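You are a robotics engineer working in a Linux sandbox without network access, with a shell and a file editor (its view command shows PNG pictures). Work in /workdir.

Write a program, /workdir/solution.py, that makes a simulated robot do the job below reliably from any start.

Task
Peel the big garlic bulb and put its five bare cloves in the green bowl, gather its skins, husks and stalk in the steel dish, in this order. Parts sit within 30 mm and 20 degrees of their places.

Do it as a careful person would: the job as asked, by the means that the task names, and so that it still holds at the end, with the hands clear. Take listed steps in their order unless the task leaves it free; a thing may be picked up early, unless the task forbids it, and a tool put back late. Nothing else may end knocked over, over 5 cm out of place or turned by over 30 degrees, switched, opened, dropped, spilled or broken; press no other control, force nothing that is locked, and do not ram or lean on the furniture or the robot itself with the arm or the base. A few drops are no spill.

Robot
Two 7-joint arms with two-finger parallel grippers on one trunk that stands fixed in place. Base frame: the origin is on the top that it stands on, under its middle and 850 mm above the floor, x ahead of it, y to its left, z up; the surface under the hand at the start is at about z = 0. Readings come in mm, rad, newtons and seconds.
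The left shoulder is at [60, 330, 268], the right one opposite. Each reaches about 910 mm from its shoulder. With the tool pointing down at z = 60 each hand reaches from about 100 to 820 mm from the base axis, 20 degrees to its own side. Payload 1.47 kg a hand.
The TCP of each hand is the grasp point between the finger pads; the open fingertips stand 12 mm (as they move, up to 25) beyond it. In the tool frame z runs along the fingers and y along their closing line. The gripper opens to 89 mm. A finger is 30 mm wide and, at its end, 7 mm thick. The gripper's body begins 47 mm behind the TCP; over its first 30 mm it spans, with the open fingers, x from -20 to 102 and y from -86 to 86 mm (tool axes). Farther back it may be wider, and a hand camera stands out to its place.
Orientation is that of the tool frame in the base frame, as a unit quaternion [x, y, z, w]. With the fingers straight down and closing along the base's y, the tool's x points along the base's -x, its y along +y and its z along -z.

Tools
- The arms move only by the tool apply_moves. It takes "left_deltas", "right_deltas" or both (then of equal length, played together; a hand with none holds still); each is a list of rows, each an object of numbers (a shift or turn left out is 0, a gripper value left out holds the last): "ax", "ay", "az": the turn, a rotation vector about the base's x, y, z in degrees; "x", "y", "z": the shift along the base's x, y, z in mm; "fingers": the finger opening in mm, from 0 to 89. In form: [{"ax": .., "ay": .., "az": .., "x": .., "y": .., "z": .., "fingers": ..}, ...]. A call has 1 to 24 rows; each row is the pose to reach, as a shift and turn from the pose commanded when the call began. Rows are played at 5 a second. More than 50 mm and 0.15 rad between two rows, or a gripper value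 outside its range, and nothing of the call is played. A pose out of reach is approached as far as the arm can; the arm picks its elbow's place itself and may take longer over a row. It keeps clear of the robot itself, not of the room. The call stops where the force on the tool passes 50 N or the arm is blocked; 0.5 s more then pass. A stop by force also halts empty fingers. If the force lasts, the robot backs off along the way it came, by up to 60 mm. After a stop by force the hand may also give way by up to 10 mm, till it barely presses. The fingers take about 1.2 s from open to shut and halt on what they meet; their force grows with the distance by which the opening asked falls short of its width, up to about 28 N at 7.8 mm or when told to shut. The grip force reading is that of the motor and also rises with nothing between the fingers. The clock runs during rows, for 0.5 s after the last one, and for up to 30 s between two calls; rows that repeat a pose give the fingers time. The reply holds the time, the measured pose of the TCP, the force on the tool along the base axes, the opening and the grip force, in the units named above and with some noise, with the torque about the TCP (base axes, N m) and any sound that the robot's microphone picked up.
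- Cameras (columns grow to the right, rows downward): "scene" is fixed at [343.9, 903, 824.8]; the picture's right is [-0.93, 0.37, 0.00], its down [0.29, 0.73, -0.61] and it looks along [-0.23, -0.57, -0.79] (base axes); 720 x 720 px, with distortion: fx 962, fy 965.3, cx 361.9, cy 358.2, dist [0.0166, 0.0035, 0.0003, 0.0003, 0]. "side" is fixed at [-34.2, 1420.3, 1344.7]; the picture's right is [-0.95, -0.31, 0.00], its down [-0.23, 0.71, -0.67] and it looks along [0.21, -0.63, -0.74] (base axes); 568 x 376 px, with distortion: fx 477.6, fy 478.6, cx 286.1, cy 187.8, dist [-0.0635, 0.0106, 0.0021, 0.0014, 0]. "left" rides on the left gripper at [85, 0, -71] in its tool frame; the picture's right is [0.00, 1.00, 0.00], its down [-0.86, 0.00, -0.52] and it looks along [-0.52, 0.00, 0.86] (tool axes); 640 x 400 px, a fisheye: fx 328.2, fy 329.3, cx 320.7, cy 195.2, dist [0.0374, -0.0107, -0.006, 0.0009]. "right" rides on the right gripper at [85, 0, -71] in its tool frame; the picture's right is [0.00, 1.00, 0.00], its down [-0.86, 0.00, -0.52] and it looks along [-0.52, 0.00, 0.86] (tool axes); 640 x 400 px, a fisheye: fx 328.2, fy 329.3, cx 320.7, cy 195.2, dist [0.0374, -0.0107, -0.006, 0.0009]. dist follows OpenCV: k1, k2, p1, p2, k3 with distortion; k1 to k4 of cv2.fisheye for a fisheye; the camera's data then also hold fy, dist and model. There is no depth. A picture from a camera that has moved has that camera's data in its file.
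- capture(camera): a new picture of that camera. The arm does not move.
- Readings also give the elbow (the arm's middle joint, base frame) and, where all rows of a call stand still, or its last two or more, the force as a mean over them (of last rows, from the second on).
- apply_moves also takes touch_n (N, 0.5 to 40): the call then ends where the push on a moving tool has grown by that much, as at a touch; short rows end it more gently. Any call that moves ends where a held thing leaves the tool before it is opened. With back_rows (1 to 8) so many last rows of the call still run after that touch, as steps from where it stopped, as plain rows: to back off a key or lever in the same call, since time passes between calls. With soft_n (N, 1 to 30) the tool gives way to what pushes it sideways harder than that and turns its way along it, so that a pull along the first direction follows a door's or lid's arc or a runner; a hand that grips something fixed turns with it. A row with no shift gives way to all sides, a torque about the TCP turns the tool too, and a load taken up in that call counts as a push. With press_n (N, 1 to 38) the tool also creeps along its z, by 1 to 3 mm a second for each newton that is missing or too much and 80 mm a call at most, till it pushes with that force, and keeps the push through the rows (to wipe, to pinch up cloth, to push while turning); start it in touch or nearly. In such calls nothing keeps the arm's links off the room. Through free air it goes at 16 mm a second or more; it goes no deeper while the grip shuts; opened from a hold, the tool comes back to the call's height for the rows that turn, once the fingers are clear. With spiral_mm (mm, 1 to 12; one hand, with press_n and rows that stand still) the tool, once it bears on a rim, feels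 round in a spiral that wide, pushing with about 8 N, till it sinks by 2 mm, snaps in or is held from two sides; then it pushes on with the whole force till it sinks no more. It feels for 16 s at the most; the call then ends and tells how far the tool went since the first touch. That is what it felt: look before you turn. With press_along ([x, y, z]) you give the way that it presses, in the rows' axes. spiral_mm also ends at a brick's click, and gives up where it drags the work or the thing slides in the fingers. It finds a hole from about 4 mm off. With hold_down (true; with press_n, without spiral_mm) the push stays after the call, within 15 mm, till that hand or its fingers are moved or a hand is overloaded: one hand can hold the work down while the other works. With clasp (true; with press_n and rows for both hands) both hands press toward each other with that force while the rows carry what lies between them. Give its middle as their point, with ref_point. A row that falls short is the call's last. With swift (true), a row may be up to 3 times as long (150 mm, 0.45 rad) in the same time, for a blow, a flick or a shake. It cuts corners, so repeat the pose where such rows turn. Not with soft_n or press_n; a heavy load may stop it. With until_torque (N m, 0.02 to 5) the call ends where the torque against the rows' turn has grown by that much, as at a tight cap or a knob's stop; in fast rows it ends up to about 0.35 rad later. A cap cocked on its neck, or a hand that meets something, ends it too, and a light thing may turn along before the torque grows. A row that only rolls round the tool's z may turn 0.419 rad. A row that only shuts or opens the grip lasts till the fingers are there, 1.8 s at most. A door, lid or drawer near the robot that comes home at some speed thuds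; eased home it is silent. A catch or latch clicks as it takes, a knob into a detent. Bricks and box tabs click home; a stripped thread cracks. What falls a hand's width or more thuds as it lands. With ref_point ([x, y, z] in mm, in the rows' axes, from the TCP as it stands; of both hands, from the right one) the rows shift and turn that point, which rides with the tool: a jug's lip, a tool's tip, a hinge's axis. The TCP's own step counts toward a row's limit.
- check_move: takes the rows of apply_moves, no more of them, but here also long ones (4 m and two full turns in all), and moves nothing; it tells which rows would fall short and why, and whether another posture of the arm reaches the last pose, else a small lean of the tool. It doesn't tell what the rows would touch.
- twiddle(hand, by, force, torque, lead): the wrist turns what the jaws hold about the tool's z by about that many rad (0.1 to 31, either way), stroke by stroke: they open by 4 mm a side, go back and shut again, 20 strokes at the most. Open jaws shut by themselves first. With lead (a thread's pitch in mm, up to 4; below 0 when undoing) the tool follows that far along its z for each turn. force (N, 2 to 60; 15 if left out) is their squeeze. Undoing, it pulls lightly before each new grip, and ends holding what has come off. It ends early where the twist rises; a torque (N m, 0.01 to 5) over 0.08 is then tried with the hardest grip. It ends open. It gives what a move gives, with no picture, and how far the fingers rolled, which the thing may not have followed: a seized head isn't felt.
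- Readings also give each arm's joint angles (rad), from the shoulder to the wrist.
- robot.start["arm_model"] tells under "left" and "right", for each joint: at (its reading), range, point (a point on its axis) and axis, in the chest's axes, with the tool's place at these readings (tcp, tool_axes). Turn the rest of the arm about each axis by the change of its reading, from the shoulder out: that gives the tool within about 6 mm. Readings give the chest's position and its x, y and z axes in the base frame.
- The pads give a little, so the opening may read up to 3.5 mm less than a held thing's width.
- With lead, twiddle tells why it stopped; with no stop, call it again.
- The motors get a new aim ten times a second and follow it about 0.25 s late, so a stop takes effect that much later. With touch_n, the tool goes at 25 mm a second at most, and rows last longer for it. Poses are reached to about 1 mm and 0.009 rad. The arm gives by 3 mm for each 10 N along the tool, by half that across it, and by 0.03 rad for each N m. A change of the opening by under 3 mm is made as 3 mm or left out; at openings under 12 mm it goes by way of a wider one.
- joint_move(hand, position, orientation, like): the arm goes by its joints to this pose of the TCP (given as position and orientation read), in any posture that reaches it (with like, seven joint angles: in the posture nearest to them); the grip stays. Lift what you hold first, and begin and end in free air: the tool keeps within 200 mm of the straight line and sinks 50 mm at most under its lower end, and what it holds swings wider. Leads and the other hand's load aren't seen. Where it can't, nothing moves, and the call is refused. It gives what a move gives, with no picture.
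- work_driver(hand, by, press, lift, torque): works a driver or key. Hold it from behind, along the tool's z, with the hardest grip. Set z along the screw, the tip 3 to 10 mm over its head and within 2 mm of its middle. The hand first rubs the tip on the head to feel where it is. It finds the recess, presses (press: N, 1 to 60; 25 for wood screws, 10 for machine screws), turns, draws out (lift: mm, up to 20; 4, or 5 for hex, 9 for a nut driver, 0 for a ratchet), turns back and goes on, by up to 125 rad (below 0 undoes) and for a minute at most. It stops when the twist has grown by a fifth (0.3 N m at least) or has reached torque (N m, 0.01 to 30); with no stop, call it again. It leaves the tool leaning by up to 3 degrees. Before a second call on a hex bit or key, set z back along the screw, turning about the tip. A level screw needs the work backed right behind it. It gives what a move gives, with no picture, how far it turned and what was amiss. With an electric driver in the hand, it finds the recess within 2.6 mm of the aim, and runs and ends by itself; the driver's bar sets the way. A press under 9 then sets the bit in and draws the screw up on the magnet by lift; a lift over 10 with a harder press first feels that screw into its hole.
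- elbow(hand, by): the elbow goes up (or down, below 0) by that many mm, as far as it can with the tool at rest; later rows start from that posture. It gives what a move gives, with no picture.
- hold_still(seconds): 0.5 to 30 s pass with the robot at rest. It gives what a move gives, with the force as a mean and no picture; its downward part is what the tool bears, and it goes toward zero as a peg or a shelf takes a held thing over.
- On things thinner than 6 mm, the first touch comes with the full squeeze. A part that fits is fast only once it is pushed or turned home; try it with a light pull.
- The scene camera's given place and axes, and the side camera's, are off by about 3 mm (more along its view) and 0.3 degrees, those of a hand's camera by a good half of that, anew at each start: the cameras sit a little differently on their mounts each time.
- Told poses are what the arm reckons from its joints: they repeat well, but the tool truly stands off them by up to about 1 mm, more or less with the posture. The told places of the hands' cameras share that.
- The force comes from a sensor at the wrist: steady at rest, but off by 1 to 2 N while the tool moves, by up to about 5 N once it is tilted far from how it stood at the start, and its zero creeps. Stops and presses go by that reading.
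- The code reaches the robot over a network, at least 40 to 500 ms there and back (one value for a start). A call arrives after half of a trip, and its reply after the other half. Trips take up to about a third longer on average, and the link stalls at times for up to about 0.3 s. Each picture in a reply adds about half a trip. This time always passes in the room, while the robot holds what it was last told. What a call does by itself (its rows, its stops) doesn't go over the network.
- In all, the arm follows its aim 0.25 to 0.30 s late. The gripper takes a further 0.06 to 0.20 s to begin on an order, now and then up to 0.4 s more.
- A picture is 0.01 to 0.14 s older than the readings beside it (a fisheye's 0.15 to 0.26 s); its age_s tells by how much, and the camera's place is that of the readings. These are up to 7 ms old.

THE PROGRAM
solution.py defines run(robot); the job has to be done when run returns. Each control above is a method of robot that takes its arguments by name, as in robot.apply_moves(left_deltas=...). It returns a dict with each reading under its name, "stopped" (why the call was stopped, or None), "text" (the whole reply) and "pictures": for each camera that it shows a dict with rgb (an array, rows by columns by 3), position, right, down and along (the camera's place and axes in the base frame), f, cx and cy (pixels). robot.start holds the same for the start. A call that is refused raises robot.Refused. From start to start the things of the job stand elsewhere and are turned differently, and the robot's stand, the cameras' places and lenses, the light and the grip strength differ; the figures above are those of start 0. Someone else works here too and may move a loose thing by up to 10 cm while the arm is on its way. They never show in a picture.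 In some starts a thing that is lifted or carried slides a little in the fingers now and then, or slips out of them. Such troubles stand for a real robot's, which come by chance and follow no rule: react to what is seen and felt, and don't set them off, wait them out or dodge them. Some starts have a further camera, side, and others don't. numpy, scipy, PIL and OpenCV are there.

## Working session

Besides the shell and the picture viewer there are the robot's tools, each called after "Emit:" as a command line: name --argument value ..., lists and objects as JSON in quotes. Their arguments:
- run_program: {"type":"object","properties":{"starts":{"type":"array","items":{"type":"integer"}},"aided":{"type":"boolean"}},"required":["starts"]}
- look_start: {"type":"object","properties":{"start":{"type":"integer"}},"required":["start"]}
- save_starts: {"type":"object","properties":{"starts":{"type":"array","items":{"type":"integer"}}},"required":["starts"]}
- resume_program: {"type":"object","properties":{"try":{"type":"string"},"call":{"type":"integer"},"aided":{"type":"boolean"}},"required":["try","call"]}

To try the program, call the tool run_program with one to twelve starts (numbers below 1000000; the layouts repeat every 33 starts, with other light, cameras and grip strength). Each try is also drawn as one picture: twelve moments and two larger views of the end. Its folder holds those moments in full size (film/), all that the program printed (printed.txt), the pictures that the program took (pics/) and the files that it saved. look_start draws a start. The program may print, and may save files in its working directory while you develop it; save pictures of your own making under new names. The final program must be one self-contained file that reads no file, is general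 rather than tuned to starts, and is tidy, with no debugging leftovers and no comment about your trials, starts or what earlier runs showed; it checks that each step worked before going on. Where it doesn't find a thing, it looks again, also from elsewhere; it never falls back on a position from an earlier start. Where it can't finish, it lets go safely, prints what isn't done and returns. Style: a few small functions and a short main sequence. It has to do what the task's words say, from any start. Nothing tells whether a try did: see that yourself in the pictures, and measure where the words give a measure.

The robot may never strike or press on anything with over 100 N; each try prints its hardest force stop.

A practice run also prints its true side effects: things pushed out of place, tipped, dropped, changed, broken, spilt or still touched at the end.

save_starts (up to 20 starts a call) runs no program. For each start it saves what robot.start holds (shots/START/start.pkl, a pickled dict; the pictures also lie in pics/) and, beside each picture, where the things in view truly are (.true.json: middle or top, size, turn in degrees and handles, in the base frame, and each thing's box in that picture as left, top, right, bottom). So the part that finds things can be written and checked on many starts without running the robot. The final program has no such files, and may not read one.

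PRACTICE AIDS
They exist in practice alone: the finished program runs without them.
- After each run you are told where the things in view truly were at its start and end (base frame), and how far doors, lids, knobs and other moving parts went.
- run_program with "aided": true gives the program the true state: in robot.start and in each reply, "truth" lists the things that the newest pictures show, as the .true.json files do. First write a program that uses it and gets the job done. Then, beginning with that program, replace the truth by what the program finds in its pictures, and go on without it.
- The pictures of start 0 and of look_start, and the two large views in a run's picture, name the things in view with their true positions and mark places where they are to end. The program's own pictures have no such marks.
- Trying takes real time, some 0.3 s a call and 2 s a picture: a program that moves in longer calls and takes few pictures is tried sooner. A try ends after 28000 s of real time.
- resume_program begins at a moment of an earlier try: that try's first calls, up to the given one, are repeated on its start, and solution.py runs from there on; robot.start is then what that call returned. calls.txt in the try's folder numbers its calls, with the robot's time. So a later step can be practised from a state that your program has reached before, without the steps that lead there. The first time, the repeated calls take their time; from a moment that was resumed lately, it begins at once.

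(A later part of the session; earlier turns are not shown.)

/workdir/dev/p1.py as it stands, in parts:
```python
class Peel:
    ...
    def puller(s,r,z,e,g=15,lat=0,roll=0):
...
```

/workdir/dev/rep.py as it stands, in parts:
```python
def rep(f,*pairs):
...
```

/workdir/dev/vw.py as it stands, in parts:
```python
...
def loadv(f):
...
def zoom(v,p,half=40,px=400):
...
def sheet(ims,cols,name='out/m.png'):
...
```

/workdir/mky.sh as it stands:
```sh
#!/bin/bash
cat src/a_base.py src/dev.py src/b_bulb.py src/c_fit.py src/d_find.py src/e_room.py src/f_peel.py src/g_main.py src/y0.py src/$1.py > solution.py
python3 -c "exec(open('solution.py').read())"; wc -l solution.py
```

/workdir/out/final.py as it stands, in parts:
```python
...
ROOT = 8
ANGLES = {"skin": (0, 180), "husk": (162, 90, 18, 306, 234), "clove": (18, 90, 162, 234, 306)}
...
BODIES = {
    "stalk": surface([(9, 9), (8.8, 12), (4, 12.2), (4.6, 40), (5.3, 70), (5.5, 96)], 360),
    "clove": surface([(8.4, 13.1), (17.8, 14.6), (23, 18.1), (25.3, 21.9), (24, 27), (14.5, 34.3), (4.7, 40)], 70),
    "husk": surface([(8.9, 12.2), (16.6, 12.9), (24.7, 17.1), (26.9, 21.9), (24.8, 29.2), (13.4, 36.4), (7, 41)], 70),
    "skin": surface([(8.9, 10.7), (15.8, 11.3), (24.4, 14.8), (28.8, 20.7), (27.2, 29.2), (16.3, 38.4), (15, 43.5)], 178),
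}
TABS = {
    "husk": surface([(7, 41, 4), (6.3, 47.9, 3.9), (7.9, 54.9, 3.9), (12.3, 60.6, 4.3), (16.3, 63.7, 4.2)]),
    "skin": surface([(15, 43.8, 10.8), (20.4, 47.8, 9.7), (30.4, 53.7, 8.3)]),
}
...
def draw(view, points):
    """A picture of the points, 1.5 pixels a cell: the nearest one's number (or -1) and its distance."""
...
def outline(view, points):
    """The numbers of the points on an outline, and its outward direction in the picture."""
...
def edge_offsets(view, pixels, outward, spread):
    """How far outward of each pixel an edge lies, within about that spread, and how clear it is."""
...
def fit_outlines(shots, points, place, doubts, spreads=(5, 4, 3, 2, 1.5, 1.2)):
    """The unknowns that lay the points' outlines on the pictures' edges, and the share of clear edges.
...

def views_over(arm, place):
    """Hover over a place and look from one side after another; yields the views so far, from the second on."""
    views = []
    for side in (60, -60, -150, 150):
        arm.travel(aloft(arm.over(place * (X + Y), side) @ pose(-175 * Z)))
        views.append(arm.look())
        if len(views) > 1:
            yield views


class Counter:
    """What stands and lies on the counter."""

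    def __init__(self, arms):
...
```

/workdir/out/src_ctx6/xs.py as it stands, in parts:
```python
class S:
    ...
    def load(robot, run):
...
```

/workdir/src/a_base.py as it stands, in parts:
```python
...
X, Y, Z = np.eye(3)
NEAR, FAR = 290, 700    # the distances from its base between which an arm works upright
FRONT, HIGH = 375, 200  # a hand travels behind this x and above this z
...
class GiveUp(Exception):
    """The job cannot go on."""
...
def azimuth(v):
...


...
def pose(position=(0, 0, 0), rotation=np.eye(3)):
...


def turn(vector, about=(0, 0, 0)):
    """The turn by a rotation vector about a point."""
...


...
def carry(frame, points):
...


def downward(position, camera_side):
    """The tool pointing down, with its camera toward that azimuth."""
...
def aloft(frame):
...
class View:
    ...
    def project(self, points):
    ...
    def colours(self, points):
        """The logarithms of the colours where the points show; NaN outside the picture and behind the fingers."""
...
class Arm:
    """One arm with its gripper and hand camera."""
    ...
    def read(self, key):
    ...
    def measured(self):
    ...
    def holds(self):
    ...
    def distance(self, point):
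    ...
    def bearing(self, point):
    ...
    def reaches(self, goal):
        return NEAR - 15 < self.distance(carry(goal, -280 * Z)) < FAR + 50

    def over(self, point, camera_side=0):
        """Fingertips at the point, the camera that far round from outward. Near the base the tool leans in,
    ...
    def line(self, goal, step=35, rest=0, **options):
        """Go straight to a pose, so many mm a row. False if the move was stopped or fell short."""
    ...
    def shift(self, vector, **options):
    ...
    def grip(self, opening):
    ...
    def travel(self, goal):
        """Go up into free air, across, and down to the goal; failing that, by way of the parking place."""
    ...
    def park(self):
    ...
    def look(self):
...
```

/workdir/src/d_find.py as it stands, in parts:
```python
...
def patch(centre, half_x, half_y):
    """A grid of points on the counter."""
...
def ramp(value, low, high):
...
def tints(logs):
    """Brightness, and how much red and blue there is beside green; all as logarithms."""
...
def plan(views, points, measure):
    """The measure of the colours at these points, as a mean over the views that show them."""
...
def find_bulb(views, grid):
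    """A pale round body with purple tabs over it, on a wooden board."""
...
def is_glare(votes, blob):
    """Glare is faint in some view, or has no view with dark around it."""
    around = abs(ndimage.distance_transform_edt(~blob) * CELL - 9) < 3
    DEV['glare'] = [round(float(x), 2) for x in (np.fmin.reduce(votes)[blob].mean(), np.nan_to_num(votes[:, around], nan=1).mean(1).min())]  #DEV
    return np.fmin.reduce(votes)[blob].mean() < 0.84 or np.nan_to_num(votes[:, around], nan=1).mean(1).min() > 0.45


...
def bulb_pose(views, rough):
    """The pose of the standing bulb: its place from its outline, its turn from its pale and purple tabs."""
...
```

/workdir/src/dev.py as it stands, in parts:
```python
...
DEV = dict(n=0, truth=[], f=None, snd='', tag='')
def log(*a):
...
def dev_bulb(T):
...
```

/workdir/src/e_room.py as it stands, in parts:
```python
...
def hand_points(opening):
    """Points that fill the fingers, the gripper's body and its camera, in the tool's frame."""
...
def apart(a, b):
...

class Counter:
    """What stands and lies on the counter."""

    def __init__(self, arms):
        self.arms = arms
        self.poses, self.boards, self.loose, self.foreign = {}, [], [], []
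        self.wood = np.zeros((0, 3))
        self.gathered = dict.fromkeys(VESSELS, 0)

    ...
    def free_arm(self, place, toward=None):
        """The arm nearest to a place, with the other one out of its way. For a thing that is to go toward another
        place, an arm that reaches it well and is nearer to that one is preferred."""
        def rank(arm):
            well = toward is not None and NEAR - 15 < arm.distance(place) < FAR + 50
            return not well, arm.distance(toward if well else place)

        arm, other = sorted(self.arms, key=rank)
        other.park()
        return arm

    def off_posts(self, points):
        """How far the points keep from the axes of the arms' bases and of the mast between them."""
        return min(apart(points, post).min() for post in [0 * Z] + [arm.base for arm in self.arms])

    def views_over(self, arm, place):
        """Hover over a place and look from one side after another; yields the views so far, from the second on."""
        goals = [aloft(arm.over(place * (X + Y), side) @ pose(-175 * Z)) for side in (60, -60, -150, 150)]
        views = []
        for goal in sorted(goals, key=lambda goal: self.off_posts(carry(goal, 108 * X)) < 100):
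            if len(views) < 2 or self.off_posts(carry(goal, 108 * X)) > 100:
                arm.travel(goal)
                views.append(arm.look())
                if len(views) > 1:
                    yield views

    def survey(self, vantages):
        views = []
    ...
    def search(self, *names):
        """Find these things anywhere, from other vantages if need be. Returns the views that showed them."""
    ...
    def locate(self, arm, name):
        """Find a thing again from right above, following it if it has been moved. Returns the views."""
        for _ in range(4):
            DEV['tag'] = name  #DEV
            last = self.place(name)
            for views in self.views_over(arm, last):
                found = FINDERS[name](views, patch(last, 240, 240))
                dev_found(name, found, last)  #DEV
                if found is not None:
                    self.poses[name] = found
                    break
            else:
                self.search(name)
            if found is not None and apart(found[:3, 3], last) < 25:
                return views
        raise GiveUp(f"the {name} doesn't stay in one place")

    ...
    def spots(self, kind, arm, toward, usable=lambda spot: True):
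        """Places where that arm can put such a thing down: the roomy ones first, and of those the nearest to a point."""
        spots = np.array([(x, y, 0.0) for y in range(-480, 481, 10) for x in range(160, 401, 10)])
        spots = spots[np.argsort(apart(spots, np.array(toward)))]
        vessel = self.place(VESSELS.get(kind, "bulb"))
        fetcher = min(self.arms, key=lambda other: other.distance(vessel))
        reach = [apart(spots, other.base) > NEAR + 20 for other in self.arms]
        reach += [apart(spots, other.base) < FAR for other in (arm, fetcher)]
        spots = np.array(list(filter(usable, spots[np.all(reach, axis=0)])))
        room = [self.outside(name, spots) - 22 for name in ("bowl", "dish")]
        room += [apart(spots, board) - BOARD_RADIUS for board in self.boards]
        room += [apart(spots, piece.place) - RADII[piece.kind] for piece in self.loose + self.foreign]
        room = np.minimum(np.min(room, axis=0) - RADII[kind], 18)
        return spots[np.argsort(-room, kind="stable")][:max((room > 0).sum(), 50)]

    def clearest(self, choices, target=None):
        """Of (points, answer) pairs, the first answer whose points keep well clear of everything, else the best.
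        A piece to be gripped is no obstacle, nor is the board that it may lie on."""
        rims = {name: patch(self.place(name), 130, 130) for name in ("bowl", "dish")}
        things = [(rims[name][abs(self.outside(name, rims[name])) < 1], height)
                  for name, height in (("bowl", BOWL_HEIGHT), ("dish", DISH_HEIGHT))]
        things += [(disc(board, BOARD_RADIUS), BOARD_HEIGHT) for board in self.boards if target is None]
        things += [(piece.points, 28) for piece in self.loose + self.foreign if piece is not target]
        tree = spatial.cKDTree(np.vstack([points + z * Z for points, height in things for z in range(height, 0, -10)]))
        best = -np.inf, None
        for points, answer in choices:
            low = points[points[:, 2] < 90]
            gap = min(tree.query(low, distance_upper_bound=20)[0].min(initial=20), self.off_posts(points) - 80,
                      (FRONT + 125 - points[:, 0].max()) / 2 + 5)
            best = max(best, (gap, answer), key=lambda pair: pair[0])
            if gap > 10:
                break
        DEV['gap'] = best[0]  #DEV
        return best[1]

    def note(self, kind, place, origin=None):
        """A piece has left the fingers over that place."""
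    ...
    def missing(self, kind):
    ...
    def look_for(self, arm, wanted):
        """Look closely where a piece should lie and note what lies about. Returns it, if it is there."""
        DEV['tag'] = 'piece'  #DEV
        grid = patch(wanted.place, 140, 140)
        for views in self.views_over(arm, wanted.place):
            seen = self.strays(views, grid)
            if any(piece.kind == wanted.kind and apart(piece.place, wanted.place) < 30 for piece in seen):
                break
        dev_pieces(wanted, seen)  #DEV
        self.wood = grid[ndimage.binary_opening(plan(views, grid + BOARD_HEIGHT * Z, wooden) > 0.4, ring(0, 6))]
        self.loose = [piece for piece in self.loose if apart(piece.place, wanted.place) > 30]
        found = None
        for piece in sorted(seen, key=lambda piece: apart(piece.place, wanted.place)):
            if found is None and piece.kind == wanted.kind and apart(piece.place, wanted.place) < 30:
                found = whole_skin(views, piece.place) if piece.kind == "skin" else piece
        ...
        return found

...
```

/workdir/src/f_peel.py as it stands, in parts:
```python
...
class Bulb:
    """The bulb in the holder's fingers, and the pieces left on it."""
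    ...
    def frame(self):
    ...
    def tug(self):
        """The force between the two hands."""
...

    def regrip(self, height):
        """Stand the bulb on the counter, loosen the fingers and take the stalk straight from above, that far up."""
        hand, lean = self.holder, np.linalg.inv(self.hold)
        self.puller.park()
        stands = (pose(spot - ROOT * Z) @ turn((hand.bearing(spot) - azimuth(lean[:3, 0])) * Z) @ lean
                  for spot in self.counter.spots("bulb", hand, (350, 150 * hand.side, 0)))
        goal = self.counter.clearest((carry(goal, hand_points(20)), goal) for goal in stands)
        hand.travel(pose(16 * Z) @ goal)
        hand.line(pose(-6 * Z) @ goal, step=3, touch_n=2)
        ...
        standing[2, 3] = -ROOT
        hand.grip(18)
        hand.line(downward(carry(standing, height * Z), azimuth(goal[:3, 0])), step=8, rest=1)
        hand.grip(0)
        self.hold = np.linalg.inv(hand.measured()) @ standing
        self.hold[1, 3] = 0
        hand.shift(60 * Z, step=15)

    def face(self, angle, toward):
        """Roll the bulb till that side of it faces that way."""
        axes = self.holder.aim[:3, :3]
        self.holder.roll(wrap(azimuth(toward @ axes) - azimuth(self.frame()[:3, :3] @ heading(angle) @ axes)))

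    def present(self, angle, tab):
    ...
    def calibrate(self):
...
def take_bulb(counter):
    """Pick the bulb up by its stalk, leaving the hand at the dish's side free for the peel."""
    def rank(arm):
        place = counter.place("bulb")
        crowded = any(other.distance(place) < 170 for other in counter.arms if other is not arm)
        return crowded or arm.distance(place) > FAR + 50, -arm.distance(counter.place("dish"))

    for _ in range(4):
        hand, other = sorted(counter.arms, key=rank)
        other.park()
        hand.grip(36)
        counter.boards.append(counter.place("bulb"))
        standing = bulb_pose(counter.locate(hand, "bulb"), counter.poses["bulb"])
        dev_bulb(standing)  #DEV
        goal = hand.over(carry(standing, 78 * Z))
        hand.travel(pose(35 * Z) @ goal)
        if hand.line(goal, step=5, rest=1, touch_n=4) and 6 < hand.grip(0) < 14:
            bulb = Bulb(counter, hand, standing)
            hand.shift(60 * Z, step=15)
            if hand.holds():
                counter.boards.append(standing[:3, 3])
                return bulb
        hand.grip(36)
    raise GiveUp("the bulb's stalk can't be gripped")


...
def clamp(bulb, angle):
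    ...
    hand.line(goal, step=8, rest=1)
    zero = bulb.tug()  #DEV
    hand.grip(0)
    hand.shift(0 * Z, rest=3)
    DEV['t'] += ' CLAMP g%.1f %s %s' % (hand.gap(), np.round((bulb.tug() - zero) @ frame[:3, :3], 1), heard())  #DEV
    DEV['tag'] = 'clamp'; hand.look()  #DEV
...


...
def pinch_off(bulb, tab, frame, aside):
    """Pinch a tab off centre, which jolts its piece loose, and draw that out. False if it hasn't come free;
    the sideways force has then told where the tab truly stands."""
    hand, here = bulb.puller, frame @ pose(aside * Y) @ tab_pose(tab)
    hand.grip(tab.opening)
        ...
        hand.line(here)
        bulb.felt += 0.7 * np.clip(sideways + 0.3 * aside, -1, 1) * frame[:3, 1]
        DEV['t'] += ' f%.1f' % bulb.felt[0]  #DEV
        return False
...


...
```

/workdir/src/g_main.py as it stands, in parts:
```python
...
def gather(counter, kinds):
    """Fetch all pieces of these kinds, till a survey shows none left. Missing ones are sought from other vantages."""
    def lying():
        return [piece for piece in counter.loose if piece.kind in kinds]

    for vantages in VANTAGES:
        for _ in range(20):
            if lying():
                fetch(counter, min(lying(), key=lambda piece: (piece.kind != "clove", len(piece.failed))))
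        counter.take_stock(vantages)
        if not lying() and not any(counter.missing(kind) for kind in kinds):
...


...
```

```bash
cd /workdir; cat > dev/p.py <<'E'
exec(open('/workdir/dev/rep.py').read())
rep('a_base.py',
'NEAR, FAR = 290, 700 ','NEAR, FAR = 275, 690 ',
'''        return NEAR - 15 < self.distance(carry(goal, -280 * Z)) < FAR + 50
''','''        """Whether the wrist is far enough from the base, and near enough to get there from above."""
        return NEAR < self.distance(carry(goal, -280 * Z)) < FAR
''')
rep('d_find.py',
'''    """Glare is faint in some view, or has no view with dark around it."""
''','''    """Glare has no sharp outline: in its faintest view it is little brighter than its surroundings in their darkest."""
''',
'''    return np.fmin.reduce(votes)[blob].mean() < 0.84 or np.nan_to_num(votes[:, around], nan=1).mean(1).min() > 0.45
''','''    return np.fmin.reduce(votes)[blob].mean() - np.nan_to_num(votes[:, around], nan=1).mean(1).min() < 0.56
''')
rep('e_room.py',
'''    def off_posts(self, points):
        """How far the points keep from the axes of the arms' bases and of the mast between them."""
        return min(apart(points, post).min() for post in [0 * Z] + [arm.base for arm in self.arms])

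    def views_over(self, arm, place):
        """Hover over a place and look from one side after another; yields the views so far, from the second on."""
        goals = [aloft(arm.over(place * (X + Y), side) @ pose(-175 * Z)) for side in (60, -60, -150, 150)]
        views = []
        for goal in sorted(goals, key=lambda goal: self.off_posts(carry(goal, 108 * X)) < 100):
            if len(views) < 2 or self.off_posts(carry(goal, 108 * X)) > 100:
                arm.travel(goal)
                views.append(arm.look())
                if len(views) > 1:
                    yield views

''','',
'''class Counter:''','''def views_over(arm, place):
    """Look at a place from above, from one side after another or from as near to that as the arm gets.
    Yields the views so far, from the second on."""
    views = []
    for side in (60, -60, -150, 150):
        with suppress(GiveUp):
            arm.travel(aloft(arm.over(place * (X + Y), side) @ pose(-175 * Z)))
        views.append(arm.look())
        if len(views) > 1:
            yield views


class Counter:''',
'self.views_over(arm, last)','views_over(arm, last)','self.views_over(arm, wanted.place)','views_over(arm, wanted.place)',
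'''        """The arm nearest to a place, with the other one out of its way. For a thing that is to go toward another
        place, an arm that reaches it well and is nearer to that one is preferred."""
        def rank(arm):
            well = toward is not None and NEAR - 15 < arm.distance(place) < FAR + 50
            return not well, arm.distance(toward if well else place)

        arm, other = sorted(self.arms, key=rank)
''','''        """The arm nearest to a place, with the other one out of its way. Where both reach it well, the one
        nearest to where the thing is to go."""
        shared = toward is not None and all(NEAR < arm.distance(place) < FAR for arm in self.arms)
        arm, other = sorted(self.arms, key=lambda arm: arm.distance(toward if shared else place))
''',
'''        reach = [apart(spots, other.base) > NEAR + 20 for other in self.arms]
        reach += [apart(spots, other.base) < FAR for other in (arm, fetcher)]
''','''        reach = [apart(spots, other.base) > NEAR + 30 for other in self.arms]
        reach += [apart(spots, other.base) < FAR - 20 for other in (arm, fetcher)]
''',
'''            gap = min(tree.query(low, distance_upper_bound=20)[0].min(initial=20), self.off_posts(points) - 80,
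                      (FRONT + 125 - points[:, 0].max()) / 2 + 5)
''','''            gap = min(tree.query(low, distance_upper_bound=20)[0].min(initial=20),
                      (FRONT + 135 - points[:, 0].max()) / 2, *(apart(points, arm.base).min() - 80 for arm in self.arms))
''',
'''        DEV['gap'] = best[0]  #DEV
''','''        DEV['gap'] = best[0]  #DEV
        if best[1] is None:
            raise GiveUp("there is no room within reach")
''')
rep('f_peel.py',
'''    def regrip(self, height):
        """Stand the bulb on the counter, loosen the fingers and take the stalk straight from above, that far up."""
        hand, lean = self.holder, np.linalg.inv(self.hold)
        self.puller.park()
        stands = (pose(spot - ROOT * Z) @ turn((hand.bearing(spot) - azimuth(lean[:3, 0])) * Z) @ lean
                  for spot in self.counter.spots("bulb", hand, (350, 150 * hand.side, 0)))
        goal = self.counter.clearest((carry(goal, hand_points(20)), goal) for goal in stands)
''','''    def stand(self, taker):
        """Stand the bulb on the counter on that arm's side, and loosen the fingers. Returns its pose."""
        hand, lean = self.holder, np.linalg.inv(self.hold)
        self.puller.park()
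        spots = self.counter.spots("bulb", hand, (350, 120 * taker.side, 0), lambda spot: taker.distance(spot) < FAR)
        stands = (pose(spot - ROOT * Z) @ turn((hand.bearing(spot) - azimuth(lean[:3, 0])) * Z) @ lean for spot in spots)
        goal = self.counter.clearest((carry(goal, hand_points(20)), goal) for goal in stands if hand.reaches(goal))
''',
'''        hand.grip(18)
        hand.line(downward(carry(standing, height * Z), azimuth(goal[:3, 0])), step=8, rest=1)
        hand.grip(0)
        self.hold = np.linalg.inv(hand.measured()) @ standing
        self.hold[1, 3] = 0
        hand.shift(60 * Z, step=15)
''','''        hand.grip(18)
        return standing

    def regrip(self, height):
        """Take the stalk anew, straight from above and that far up."""
        hand, standing = self.holder, self.stand(self.holder)
        hand.line(downward(carry(standing, height * Z), azimuth(hand.aim[:3, 0])), step=8, rest=1)
        hand.grip(0)
        self.hold = np.linalg.inv(hand.measured()) @ standing
        self.hold[1, 3] = 0
        hand.shift(60 * Z, step=15)
''',
'''    """Pick the bulb up by its stalk, leaving the hand at the dish's side free for the peel."""
    def rank(arm):
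        place = counter.place("bulb")
        crowded = any(other.distance(place) < 170 for other in counter.arms if other is not arm)
        return crowded or arm.distance(place) > FAR + 50, -arm.distance(counter.place("dish"))

    for _ in range(4):
        hand, other = sorted(counter.arms, key=rank)
        other.park()
        hand.grip(36)
        counter.boards.append(counter.place("bulb"))
        standing = bulb_pose(counter.locate(hand, "bulb"), counter.poses["bulb"])
        dev_bulb(standing)  #DEV
        goal = hand.over(carry(standing, 78 * Z))
        hand.travel(pose(35 * Z) @ goal)
        if hand.line(goal, step=5, rest=1, touch_n=4) and 6 < hand.grip(0) < 14:
            bulb = Bulb(counter, hand, standing)
            hand.shift(60 * Z, step=15)
            if hand.holds():
                counter.boards.append(standing[:3, 3])
                return bulb
        hand.grip(36)
    raise GiveUp("the bulb's stalk can't be gripped")
''','''    """Pick the bulb up by its stalk. The hand at the dish's side is to be free for the peel: if only that one
    reaches the bulb, it stands it before the other."""
    holder, level = max(counter.arms, key=lambda arm: arm.distance(counter.place("dish"))), 0
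    counter.boards.append(counter.place("bulb"))
    for _ in range(6):
        hand = counter.free_arm(counter.place("bulb"), holder.base)
        hand.grip(36)
        standing = bulb_pose(counter.locate(hand, "bulb"), pose(level * Z) @ counter.poses["bulb"])
        dev_bulb(standing)  #DEV
        if not level:
            counter.boards.append(standing[:3, 3])
        goal = hand.over(carry(standing, 78 * Z))
        hand.travel(pose(35 * Z) @ goal)
        if hand.line(goal, step=5, rest=1, touch_n=4) and 6 < hand.grip(0) < 14:
            bulb = Bulb(counter, hand, standing)
            if hand.shift(60 * Z, step=15) and hand.holds():
                if hand is holder:
                    return bulb
                counter.poses["bulb"], level = bulb.stand(holder), -ROOT
        hand.grip(36)
    raise GiveUp("the bulb's stalk can't be gripped")
''',
'''    the sideways force has then told where the tab truly stands."""
''','''    if it hasn't even popped, the sideways force has told where the tab truly stands."""
''',
'''    zero = bulb.tug()
    hand.grip(0)
    sideways = (bulb.tug() - zero) @ frame[:3, 1]
''','''    zero, hand.sounds = bulb.tug(), ""
    hand.grip(0)
    sideways, popped = (bulb.tug() - zero) @ frame[:3, 1], "pop" in hand.sounds
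''',
'''        bulb.felt += 0.7 * np.clip(sideways + 0.3 * aside, -1, 1) * frame[:3, 1]
''','''        if not popped:
            bulb.felt += 0.8 * np.clip(sideways + 0.3 * aside, -1, 1) * frame[:3, 1]
''')
rep('g_main.py',
'''    """Fetch all pieces of these kinds, till a survey shows none left. Missing ones are sought from other vantages."""
    def lying():
        return [piece for piece in counter.loose if piece.kind in kinds]
''','''    """Fetch all pieces of these kinds, till a survey shows none left. Missing ones are sought from other vantages."""
    def lying():
        return [piece for piece in counter.loose
                if piece.kind in kinds and len(piece.failed) < (12 if counter.missing(piece.kind) else 2)]
''',
'''    if lying():
        raise GiveUp(f"a {lying()[0].kind} can't be picked up")
''','')
E
python3 dev/p.py; grep -n "def bulb_pose" -A14 src/d_find.py | head -5; cat > src/y11.py <<'E'
def run(robot):
    readings = dict(robot.start)
    counter = Counter([Arm(robot, name, readings) for name in ("left", "right")])
    counter.search("bulb", "bowl", "dish")
    bulb = take_bulb(counter); bulb.regrip(103); bulb.calibrate(); log(bulb.holder.name, readings['clock'])
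E
./mky.sh y11
```

```text
180:def bulb_pose(views, rough):
181-    """The pose of the standing bulb: its place from its outline, its turn from its pale and purple tabs."""
182-    def tab_share(kind, measure, angle):
183-        ends = TABS[kind][TABS[kind][:, 2] > TABS[kind][:, 2].max() - 5][::9]
184-        return plan(views, np.array([carry(frame @ turn((angle + own) * Z), ends) for own in ANGLES[kind]]), measure).mean()
1340 solution.py
```

Emit:
run_program --starts '[3300,3319,3322,3325]' --aided true

```text
start 3300: the program ran to its end; ended at 149 s after 75 calls; force stops 0; side effects: big garlic is still touched; picture: runs/109_start3300/film.png
truly, at the start (base frame, mm): bowl middle [256.0, 72.0, 34.0], turned -173.0 degrees; steel dish middle [186.0, 521.0, 30.0], turned -138.0 degrees; purple garlic husk middle [192.0, 251.0, 38.0], turned -82.0 degrees; purple garlic husk middle [199.0, 268.0, 38.0], turned -82.0 degrees; purple garlic husk middle [187.0, 282.0, 38.0], turned -82.0 degrees; purple garlic husk middle [166.0, 276.0, 38.0], turned -82.0 degrees; purple garlic husk middle [170.0, 251.0, 38.0], turned -82.0 degrees; big garlic skin middle [185.0, 250.0, 32.0], turned -82.0 degrees; big garlic skin middle [180.0, 281.0, 32.0], turned -82.0 degrees; big garlic stalk middle [183.0, 266.0, 52.0], turned -82.0 degrees; little garlic board middle [183.0, 266.0, 4.0], turned -82.0 degrees
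truly, at the end (base frame, mm): bowl middle [256.0, 72.0, 34.0], turned -173.0 degrees; steel dish middle [186.0, 521.0, 30.0], turned -138.0 degrees; purple garlic husk middle [332.0, -86.0, 121.0], turned 165.0 degrees; purple garlic husk middle [344.0, -98.0, 114.0], turned 165.0 degrees; purple garlic husk middle [362.0, -95.0, 116.0], turned 165.0 degrees; purple garlic husk middle [366.0, -76.0, 127.0], turned 165.0 degrees; purple garlic husk middle [341.0, -69.0, 131.0], turned 165.0 degrees; big garlic skin middle [334.0, -78.0, 119.0], turned 165.0 degrees; big garlic skin middle [364.0, -86.0, 114.0], turned 165.0 degrees; big garlic stalk middle [349.0, -92.0, 134.0], turned 165.0 degrees; little garlic board middle [183.0, 266.0, 4.0], turned -82.0 degrees

start 3319: the program ran to its end; ended at 127 s after 74 calls; force stops 0; side effects: big garlic is still touched; picture: runs/109_start3319/film.png
truly, at the start (base frame, mm): bowl middle [341.0, 126.0, 34.0], turned -14.0 degrees; steel dish middle [118.0, 529.0, 30.0], turned -118.0 degrees; purple garlic husk middle [227.0, 297.0, 38.0], turned -95.0 degrees; purple garlic husk middle [238.0, 312.0, 38.0], turned -95.0 degrees; purple garlic husk middle [230.0, 328.0, 38.0], turned -95.0 degrees; purple garlic husk middle [208.0, 328.0, 38.0], turned -96.0 degrees; purple garlic husk middle [206.0, 302.0, 38.0], turned -96.0 degrees; big garlic skin middle [220.0, 298.0, 32.0], turned -96.0 degrees; big garlic skin middle [223.0, 329.0, 32.0], turned -96.0 degrees; big garlic stalk middle [222.0, 313.0, 52.0], turned -96.0 degrees
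truly, at the end (base frame, mm): bowl middle [341.0, 126.0, 34.0], turned -14.0 degrees; steel dish middle [118.0, 529.0, 30.0], turned -118.0 degrees; purple garlic husk middle [333.0, -67.0, 122.0], turned 164.0 degrees; purple garlic husk middle [345.0, -79.0, 115.0], turned 164.0 degrees; purple garlic husk middle [363.0, -76.0, 117.0], turned 164.0 degrees; purple garlic husk middle [368.0, -57.0, 128.0], turned 164.0 degrees; purple garlic husk middle [343.0, -50.0, 132.0], turned 164.0 degrees; big garlic skin middle [336.0, -58.0, 120.0], turned 164.0 degrees; big garlic skin middle [365.0, -67.0, 115.0], turned 164.0 degrees; big garlic stalk middle [351.0, -73.0, 135.0], turned 164.0 degrees; little garlic board middle [222.0, 313.0, 4.0], turned -96.0 degrees

start 3322: the program ran to its end; ended at 162 s after 74 calls; force stops 0; side effects: big garlic is still touched; picture: runs/109_start3322/film.png
truly, at the start (base frame, mm): bowl middle [191.0, -39.0, 34.0], turned -167.0 degrees; big garlic clove middle [238.0, 201.0, 26.0], turned -119.0 degrees; steel dish middle [272.0, 490.0, 30.0], turned -128.0 degrees; purple garlic husk middle [224.0, 174.0, 38.0], turned -119.0 degrees; purple garlic husk middle [240.0, 183.0, 38.0], turned -119.0 degrees; purple garlic husk middle [239.0, 201.0, 38.0], turned -119.0 degrees; purple garlic husk middle [219.0, 209.0, 38.0], turned -119.0 degrees; purple garlic husk middle [206.0, 187.0, 38.0], turned -119.0 degrees; big garlic skin middle [218.0, 177.0, 32.0], turned -119.0 degrees; big garlic skin middle [233.0, 205.0, 32.0], turned -119.0 degrees; big garlic stalk middle [226.0, 191.0, 52.0], turned -119.0 degrees; little garlic board middle [226.0, 191.0, 4.0], turned -119.0 degrees
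truly, at the end (base frame, mm): bowl middle [191.0, -39.0, 34.0], turned -167.0 degrees; steel dish middle [272.0, 490.0, 30.0], turned -128.0 degrees; purple garlic husk middle [332.0, 34.0, 122.0], turned 162.0 degrees; purple garlic husk middle [343.0, 21.0, 114.0], turned 162.0 degrees; purple garlic husk middle [361.0, 24.0, 116.0], turned 162.0 degrees; purple garlic husk middle [366.0, 43.0, 127.0], turned 162.0 degrees; purple garlic husk middle [342.0, 51.0, 131.0], turned 162.0 degrees; big garlic skin middle [334.0, 42.0, 120.0], turned 162.0 degrees; big garlic skin middle [364.0, 33.0, 114.0], turned 162.0 degrees; big garlic stalk middle [349.0, 28.0, 134.0], turned 162.0 degrees; little garlic board middle [226.0, 191.0, 4.0], turned -119.0 degrees

start 3325: the program ran to its end; ended at 142 s after 74 calls; force stops 0; side effects: big garlic is still touched; picture: runs/109_start3325/film.png
truly, at the start (base frame, mm): bowl middle [196.0, -142.0, 34.0], turned 159.0 degrees; big garlic clove middle [222.0, -342.0, 26.0], turned 56.0 degrees; steel dish middle [243.0, -562.0, 30.0], turned 157.0 degrees; purple garlic husk middle [238.0, -316.0, 38.0], turned 56.0 degrees; purple garlic husk middle [221.0, -324.0, 38.0], turned 56.0 degrees; purple garlic husk middle [221.0, -342.0, 38.0], turned 56.0 degrees; purple garlic husk middle [240.0, -352.0, 38.0], turned 56.0 degrees; purple garlic husk middle [255.0, -331.0, 38.0], turned 56.0 degrees; big garlic skin middle [244.0, -320.0, 32.0], turned 56.0 degrees; big garlic skin middle [226.0, -346.0, 32.0], turned 56.0 degrees; big garlic stalk middle [235.0, -333.0, 52.0], turned 56.0 degrees; little garlic board middle [235.0, -333.0, 4.0], turned 56.0 degrees
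truly, at the end (base frame, mm): bowl middle [196.0, -142.0, 34.0], turned 159.0 degrees; big garlic clove middle [356.0, -16.0, 121.0], turned -19.0 degrees; steel dish middle [243.0, -562.0, 30.0], turned 157.0 degrees; purple garlic husk middle [367.0, 6.0, 122.0], turned -19.0 degrees; purple garlic husk middle [356.0, 18.0, 115.0], turned -19.0 degrees; purple garlic husk middle [338.0, 16.0, 116.0], turned -19.0 degrees; purple garlic husk middle [332.0, -3.0, 127.0], turned -19.0 degrees; purple garlic husk middle [356.0, -11.0, 132.0], turned -19.0 degrees; big garlic skin middle [364.0, -3.0, 120.0], turned -19.0 degrees; big garlic skin middle [335.0, 7.0, 114.0], turned -19.0 degrees; big garlic stalk middle [350.0, 12.0, 135.0], turned -19.0 degrees; little garlic board middle [235.0, -333.0, 4.0], turned 56.0 degrees
```

```bash
cd /workdir; tail -n 20 runs/109*/log.txt | cut -c1-200
```

```text
==> runs/109_start3300/log.txt <==
search {'bulb': [190.0, 262.0], 'bowl': [260.0, 72.0], 'dish': [188.0, 520.0]}
   locate bulb [186.0, 260.0] 0.16 last [190.0, 262.0] true [183.0, 266.0]
bulb [183.2, 264.3] -81.0 true ([183.0, 266.0, 52.0], -82.0)
regrip 69.1 [350.4, -119.5, -8.4] 20.0
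bulb [350.3, -117.9] -111.0 true ([350.0, -119.0, 44.0], -111.0)
regrip 106.5 [350.2, -119.7, -7.9] 20.0
   fit [1.1, -1.2, -0.8, 0.0, 0.1, 1.9, 0.6, 0.2, 4.2, 0.5, 2.1, 3.5, 0.6, 0.5, -0.2] 0.45
right 148.3

==> runs/109_start3319/log.txt <==
search {'bulb': [226.0, 310.0], 'bowl': [344.0, 124.0], 'dish': [120.0, 524.0]}
bulb [223.3, 316.8] -96.0 true ([222.0, 313.0, 52.0], -96.0)
regrip 60.6 [349.4, -120.0, -8.0] 20.0
bulb [350.4, -120.8] -147.0 true ([349.0, -118.0, 44.0], -148.0)
regrip 91.2 [350.9, -119.4, -7.8] 20.0
   fit [1.1, 0.5, -0.5, -0.1, 0.2, 1.1, -2.1, 1.2, 2.8, 0.3, 1.9, 5.6, -1.4, 0.5, 0.0] 0.42
right 126.5

==> runs/109_start3322/log.txt <==
search {'bulb': [230.0, 192.0], 'bowl': [194.0, -36.0], 'dish': [276.0, 490.0]}
   locate bulb [232.0, 190.0] 0.13 last [230.0, 192.0] true [226.0, 191.0]
bulb [226.0, 191.3] -48.0 true ([226.0, 191.0, 52.0], -119.0)
regrip 74.9 [349.8, -119.6, -7.9] 20.0
bulb [349.0, -117.2] -138.0 true ([350.0, -119.0, 44.0], -135.0)
regrip 115.5 [350.8, -119.5, -8.1] 20.0
   fit [1.9, -0.5, -1.3, 0.3, 0.0, -0.9, 1.2, 1.2, 1.3, 0.2, 0.6, 2.2, -0.7, 0.3, -0.1] 0.37
right 159.7

==> runs/109_start3325/log.txt <==
search {'bulb': [238.0, -328.0], 'bowl': [198.0, -140.0], 'dish': [244.0, -562.0]}
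bulb [233.7, -330.6] 54.0 true ([235.0, -333.0, 52.0], 56.0)
regrip 66.4 [350.4, 119.8, -8.0] 20.0
bulb [350.3, 121.5] 114.0 true ([351.0, 121.0, 44.0], 114.0)
regrip 102.5 [351.3, 119.9, -8.2] 20.0
   fit [0.2, 0.7, -0.4, -0.4, -0.1, -2.2, -0.9, 0.1, 2.4, 1.7, 0.3, 4.5, 0.2, -0.4, 0.0] 0.35
left 141.1
```

```bash
cd /workdir; cat > dev/bp.py <<'E'
exec(open('/workdir/dev/vw.py').read())
DEV={}
for n in 'b_bulb c_fit d_find'.split(): exec(open(f'/workdir/src/{n}.py').read())
def sets():
    S=[]
    for r in sorted(glob.glob('runs/*')):
        cur=[]
        for f in sorted(glob.glob(r+'/v/*.pkl'))[:14]:
            d=pickle.load(open(f,'rb'))
            t=[t for t in d['truth'] if t['name']=='big garlic stalk']
            if d['tag']=='bulb' and t:
                if cur and cur[-1][1]!=t[0]['centre']: cur=[]
                cur.append((f,t[0]['centre'],t[0]['yaw']))
                if len(cur)==2: S.append(cur[:])
    return S
if __name__=='__main__':
    S=sets(); print(len(S)); pickle.dump(S,open('out/bp.pkl','wb'))
    ims=[]
    for s in S:
        if '109_start3322' in s[0][0]:
            ims+=[zoom(loadv(f)['view'],np.array(c,float),50,300) for f,c,y in s]
    sheet(ims,4)
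E
python3 dev/bp.py
```

```text
40
```

View /workdir/out/m.png

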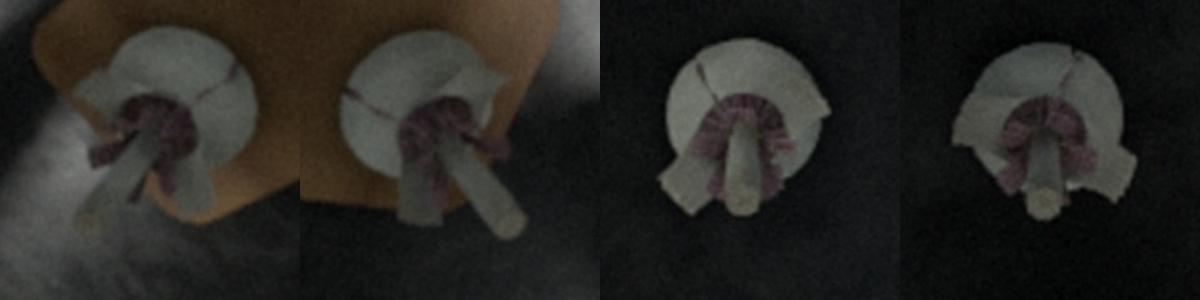

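```bash
cd /workdir; cat > dev/bp2.py <<'E'
exec(open('/workdir/dev/bp.py').read().split('if __name__')[0])
S=pickle.load(open('out/bp.pkl','rb')); seen=set(); out=[]
A=np.arange(0,360,3)
for s in S:
    key=(s[0][0].split('_')[1].split('/')[0],tuple(s[0][1]))
    if key in seen: continue
    seen.add(key)
    views=[loadv(f)['view'] for f,c,y in s]; c,y=np.array(s[0][1],float),s[0][2]
    rough=pose(c-52*Z); found=find_bulb(views,patch(c,60,60))
    if found is None: print('none',key); continue
    rough=pose((c[2]-52)*Z)@found
    body = np.vstack([BODIES["stalk"], BODIES["skin"], BODIES["skin"] * (-1, -1, 1)])
    shift,_=fit_outlines([(view, None) for view in views], body, lambda shift, shot: pose([*shift, 0]) @ rough, np.full(2, 6.0), (7, 5, 3, 2, 1.5))
    frame=pose([*shift,0])@rough
    def pts(kind,angle,depth=5):
        ends = TABS[kind][TABS[kind][:, 2] > TABS[kind][:, 2].max() - depth][::9]
        return np.array([carry(frame @ turn((angle + own) * Z), ends) for own in ANGLES[kind]])
    def share(kind,m,angle): return plan(views,pts(kind,angle),m).mean()
    def grey(logs):
        level,red,blue=tints(logs); return ramp(level,3.9,4.2)*ramp(abs(red),0.13,0.07)
    def seam(angle):
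        e=BODIES['skin']; e=e[(abs(e[:,1])<1)&(e[:,2]>25)&(e[:,2]<38)][::3]
        f=lambda da: plan(views,np.array([carry(frame@turn((angle+o+da)*Z),e) for o in (90,270)]),lambda l:l[...,1]).mean()
        return (f(-9)+f(9))/2-f(0)
    def edges(angle):
        P=np.vstack([carry(frame@turn((angle+o)*Z),TABS['skin']) for o in (0,180)]); q=[]
        for v in views:
            n,o=outline(v,P); px=v.project(P[n]); off,w=edge_offsets(v,px+0.6*o,o,1.5); q.append((w*np.exp(-off**2/3))[P[n][:,2]>frame[2,3]+47])
        return np.concatenate(q).mean()
    sc=dict(pale=[share('skin',pale,a) for a in A],grey=[share('skin',grey,a) for a in A],purple=[share('husk',purple,a) for a in A],seam=[seam(a) for a in A],edge=[edges(a) for a in A],
        notp=[-share('skin',purple,a)-share('skin',wooden,a) for a in A])
    out.append((key,y,np.linalg.norm(frame[:2,3]-c[:2]),{k:np.array(v) for k,v in sc.items()}))
pickle.dump(out,open('out/bp2.pkl','wb'))
E
time python3 dev/bp2.py; cat > dev/bp3.py <<'E'
import pickle,numpy as np
out=pickle.load(open('out/bp2.pkl','rb')); A=np.arange(0,360,3); w=lambda a,p=360:(a+p/2)%p-p/2
print(len(out),np.round(sorted(o[2] for o in out),1))
def ev(name,f,period=360):
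    M=[]
    for key,y,e,s in out:
        v=f(s); d=abs(w(A-y,period)); M.append((round(v[d<12].max()-v[d>24].max(),2),key[0][5:]))
    print(name,[(float(a),b) for a,b in sorted(M)[:5]],'median',np.median([m[0] for m in M]))
for k in 'pale grey seam edge notp'.split(): ev(k,lambda s:s[k],180)
ev('purple',lambda s:s['purple'],72)
ev('now',lambda s:s['pale']+s['purple'])
ev('grey',lambda s:s['grey']+s['purple'])
ev('edge',lambda s:s['edge']+s['purple'])
ev('seam',lambda s:s['seam']*3+s['purple'])
ev('grey+edge',lambda s:s['grey']+s['edge']+s['purple'])
ev('grey+seam',lambda s:s['grey']+3*s['seam']+s['purple'])
E
python3 dev/bp3.py
```

```text
37 [0.2 0.3 0.3 0.3 0.5 0.6 0.6 0.8 0.8 0.9 1.  1.  1.1 1.2 1.2 1.4 1.5 1.5
 1.7 1.7 1.7 1.9 1.9 1.9 2.  2.  2.1 2.2 2.4 2.5 2.6 2.7 2.7 3.  3.9 4.
 5. ]
pale [(-0.17000000178813934, '3322'), (0.029999999329447746, '1999'), (0.029999999329447746, '3319'), (0.05000000074505806, '1994'), (0.05999999865889549, '25658')] median 0.18
grey [(-0.009999999776482582, '3322'), (0.03999999910593033, '3314'), (0.03999999910593033, '66025'), (0.05999999865889549, '25658'), (0.07999999821186066, '1007')] median 0.17
seam [(-0.09000000357627869, '24'), (-0.09000000357627869, '5'), (-0.09000000357627869, '992'), (-0.07999999821186066, '3316'), (-0.07000000029802322, '38')] median 0.01
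edge [(-0.02, '89'), (0.01, '3314'), (0.05, '1013'), (0.05, '9'), (0.06, '1999')] median 0.14
notp [(-0.019999999552965164, '66025'), (-0.009999999776482582, '3325'), (0.0, '3300'), (-0.0, '3319'), (0.0, '3322')] median 0.05
purple [(0.019999999552965164, '3314'), (0.07000000029802322, '3300'), (0.07999999821186066, '3319'), (0.09000000357627869, '1980'), (0.09000000357627869, '89')] median 0.22
now [(-0.17000000178813934, '3322'), (0.009999999776482582, '3314'), (0.029999999329447746, '1999'), (0.029999999329447746, '3319'), (0.05999999865889549, '25658')] median 0.22
grey [(-0.0, '3314'), (0.0, '3322'), (0.07999999821186066, '3300'), (0.07999999821186066, '66025'), (0.09000000357627869, '25658')] median 0.18
edge [(-0.03, '89'), (0.0, '3314'), (0.06, '1999'), (0.06, '5'), (0.06, '9')] median 0.15
seam [(-0.36000001430511475, '5'), (-0.25, '3316'), (-0.25, '992'), (-0.20000000298023224, '38'), (-0.1599999964237213, '24')] median 0.04
grey+edge [(-0.01, '3314'), (0.08, '3300'), (0.1, '89'), (0.12, '1980'), (0.12, '3319')] median 0.26
grey+seam [(-0.11999999731779099, '3314'), (0.03999999910593033, '3316'), (0.07999999821186066, '3300'), (0.07999999821186066, '3319'), (0.10000000149011612, '89')] median 0.24
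real	0m48.635s
user	0m47.440s
sys	0m1.364s
```

```bash
cd /workdir; cat > dev/bp4.py <<'E'
exec(open('/workdir/dev/bp.py').read().split('if __name__')[0])
S=pickle.load(open('out/bp.pkl','rb')); seen=set(); out=[]
A=np.arange(0,360,6)
parts=[(kind,carry(turn(a*Z),sh[kind])[::2]) for kind in ('skin','husk') for a in ANGLES[kind] for sh in (BODIES,TABS)]+[('stalk',BODIES['stalk'])]
PT=np.vstack([p for k,p in parts]); HK=np.concatenate([np.full(len(p),k=='husk') for k,p in parts])
def grey(logs):
    level,red,blue=tints(logs); return ramp(level,3.9,4.2)*ramp(abs(red),0.13,0.07)
def reddish(logs):
    level,red,blue=tints(logs); return ramp(red,0.02,0.1)*ramp(red-blue,0.3,0.2)
def work(s):
    key=(s[0][0].split('_')[1].split('/')[0],tuple(s[0][1]))
    views=[loadv(f)['view'] for f,c,y in s]; c,y=np.array(s[0][1],float),s[0][2]
    found=find_bulb(views,patch(c,60,60)); rough=pose((c[2]-52)*Z)@found
    body = np.vstack([BODIES["stalk"], BODIES["skin"], BODIES["skin"] * (-1, -1, 1)])
    shift,_=fit_outlines([(view, None) for view in views], body, lambda shift, shot: pose([*shift, 0]) @ rough, np.full(2, 6.0), (7, 5, 3, 2, 1.5))
    frame=pose([*shift,0])@rough; sc={}
    for a in A:
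        P=carry(frame@turn(a*Z),PT); t={}
        for v in views:
            n=draw(v,P)[0]; n=n[n>=0]; L=v.colours(P[n][None])[0]; h=HK[n]
            for name,m,sel in (('Hp',purple,h),('Sp',purple,~h),('Hr',reddish,h),('Sr',reddish,~h),('Sg',grey,~h),('Hg',grey,h),('Sl',pale,~h),('Sw',wooden,~h),('Hw',wooden,h)): t[name]=t.get(name,0)+np.nansum(m(L[sel]))
            t['H']=t.get('H',0)+h.sum(); t['S']=t.get('S',0)+(~h).sum()
        for k in t: sc.setdefault(k,[]).append(t[k])
    return key,y,np.linalg.norm(frame[:2,3]-c[:2]),{k:np.array(v,float) for k,v in sc.items()}
U={(s[0][0].split('_')[1].split('/')[0],tuple(s[0][1])):s for s in S}
from multiprocessing import Pool
pickle.dump(Pool(2).map(work,list(U.values())),open('out/bp4.pkl','wb'))
E
time python3 dev/bp4.py; cat > dev/bp5.py <<'E'
import pickle,numpy as np
out=pickle.load(open('out/bp4.pkl','rb')); A=np.arange(0,360,6); w=lambda a,p=360:(a+p/2)%p-p/2
def ev(name,period=360):
    M=[]
    for key,y,e,s in out:
        v=eval(name,dict(s)); d=abs(w(A-y,period)); M.append((round(float((v[d<12].max()-v[d>24].max())/v.std()),2),key[0][5:]))
    print(name,period,sorted(M)[:6],'median',np.median([m[0] for m in M]))
for n in ('Hp','Hp-Sp','Hr-Sr','Hp-H/2','Sg-S/2','Sg-S/2+Hp-H/2','Sg-S/2+Hr-H/2','Sg-S/2+Hp-H/2-Sp-Hg','Sg-S/2+Hr-H/3-Sr','Sg-S/2+Hp-H/3-Sp','Sg-S*.3+Hp-H*.3','Sg-S*.7+Hp-H*.3','Sl-S/2+Hp-H/3'): ev(n); ev(n,180)
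E
python3 dev/bp5.py
```

```text
Hp 360 [(-0.15, '3319'), (-0.11, '24'), (-0.1, '38'), (-0.09, '1007'), (-0.09, '1980'), (-0.08, '37')] median -0.03
Hp 180 [(-0.15, '3319'), (-0.11, '24'), (-0.1, '38'), (-0.09, '1007'), (-0.09, '1980'), (-0.08, '37')] median -0.03
Hp-Sp 360 [(-0.5, '5'), (-0.29, '3314'), (-0.25, '38'), (-0.2, '3300'), (-0.18, '1007'), (-0.18, '992')] median -0.07
Hp-Sp 180 [(-0.5, '5'), (-0.29, '3314'), (-0.25, '38'), (-0.2, '3300'), (-0.18, '1007'), (-0.18, '992')] median -0.07
Hr-Sr 360 [(-0.58, '66025'), (-0.51, '3314'), (-0.49, '994'), (-0.48, '5'), (-0.37, '2011'), (-0.37, '3325')] median -0.19
Hr-Sr 180 [(-0.58, '66025'), (-0.51, '3314'), (-0.49, '994'), (-0.48, '5'), (-0.37, '2011'), (-0.37, '3325')] median -0.19
Hp-H/2 360 [(-0.1, '3314'), (-0.09, '1980'), (-0.07, '1994'), (-0.07, '3319'), (-0.05, '24'), (-0.04, '2005')] median -0.02
Hp-H/2 180 [(-0.1, '3314'), (-0.09, '1980'), (-0.07, '1994'), (-0.07, '3319'), (-0.05, '24'), (-0.04, '2005')] median -0.02
Sg-S/2 360 [(0.21, '1999'), (0.21, '3319'), (0.24, '1980'), (0.25, '5'), (0.31, '3325'), (0.31, '89')] median 0.47
Sg-S/2 180 [(0.97, '3325'), (0.98, '66025'), (1.06, '89'), (1.19, '5'), (1.22, '24'), (1.25, '2')] median 1.84
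Sg-S/2+Hp-H/2 360 [(0.68, '89'), (0.98, '3325'), (1.0, '1999'), (1.0, '3314'), (1.02, '66025'), (1.07, '24')] median 1.49
Sg-S/2+Hp-H/2 180 [(0.98, '3325'), (1.0, '89'), (1.02, '66025'), (1.07, '24'), (1.13, '5'), (1.15, '3314')] median 1.58
Sg-S/2+Hr-H/2 360 [(0.75, '89'), (0.93, '66025'), (0.94, '3314'), (0.95, '1999'), (1.01, '3325'), (1.03, '3319')] median 1.47
Sg-S/2+Hr-H/2 180 [(0.93, '66025'), (1.01, '3325'), (1.03, '89'), (1.15, '24'), (1.17, '5'), (1.2, '3322')] median 1.6
Sg-S/2+Hp-H/2-Sp-Hg 360 [(0.31, '3314'), (0.7, '3325'), (0.82, '3322'), (0.85, '89'), (0.91, '3325'), (0.91, '5')] median 1.1
Sg-S/2+Hp-H/2-Sp-Hg 180 [(0.48, '3314'), (0.7, '3325'), (0.82, '3322'), (0.91, '3325'), (0.91, '5'), (0.97, '2')] median 1.11
Sg-S/2+Hr-H/3-Sr 360 [(0.76, '66025'), (0.88, '3314'), (0.88, '3325'), (0.89, '3325'), (1.05, '5'), (1.07, '89')] median 1.32
Sg-S/2+Hr-H/3-Sr 180 [(0.76, '66025'), (0.88, '3325'), (0.94, '3325'), (1.05, '5'), (1.1, '3322'), (1.14, '89')] median 1.33
Sg-S/2+Hp-H/3-Sp 360 [(0.63, '3314'), (0.89, '89'), (0.91, '3325'), (0.91, '3325'), (0.91, '66025'), (1.04, '5')] median 1.3
Sg-S/2+Hp-H/3-Sp 180 [(0.84, '3314'), (0.91, '3325'), (0.91, '66025'), (0.96, '3325'), (0.97, '89'), (1.04, '5')] median 1.32
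Sg-S*.3+Hp-H*.3 360 [(0.47, '3314'), (0.56, '89'), (0.7, '1999'), (0.75, '3319'), (0.84, '5'), (0.97, '1013')] median 1.48
Sg-S*.3+Hp-H*.3 180 [(0.48, '3314'), (0.8, '89'), (0.84, '5'), (1.09, '1013'), (1.26, '38'), (1.29, '1994')] median 1.63
Sg-S*.7+Hp-H*.3 360 [(0.54, '66025'), (0.64, '3325'), (0.87, '3322'), (0.88, '89'), (0.9, '24'), (1.0, '5')] median 1.34
Sg-S*.7+Hp-H*.3 180 [(0.54, '66025'), (0.64, '3325'), (0.87, '3322'), (0.9, '24'), (1.0, '5'), (1.08, '38')] median 1.4
Sl-S/2+Hp-H/3 360 [(-0.79, '3322'), (0.36, '3314'), (0.59, '1999'), (0.73, '3319'), (0.73, '89'), (0.94, '66025')] median 1.36
Sl-S/2+Hp-H/3 180 [(-0.79, '3322'), (0.57, '3314'), (1.1, '24'), (1.11, '89'), (1.15, '66025'), (1.17, '5')] median 1.52
real	0m46.684s
user	1m24.580s
sys	0m0.669s
```

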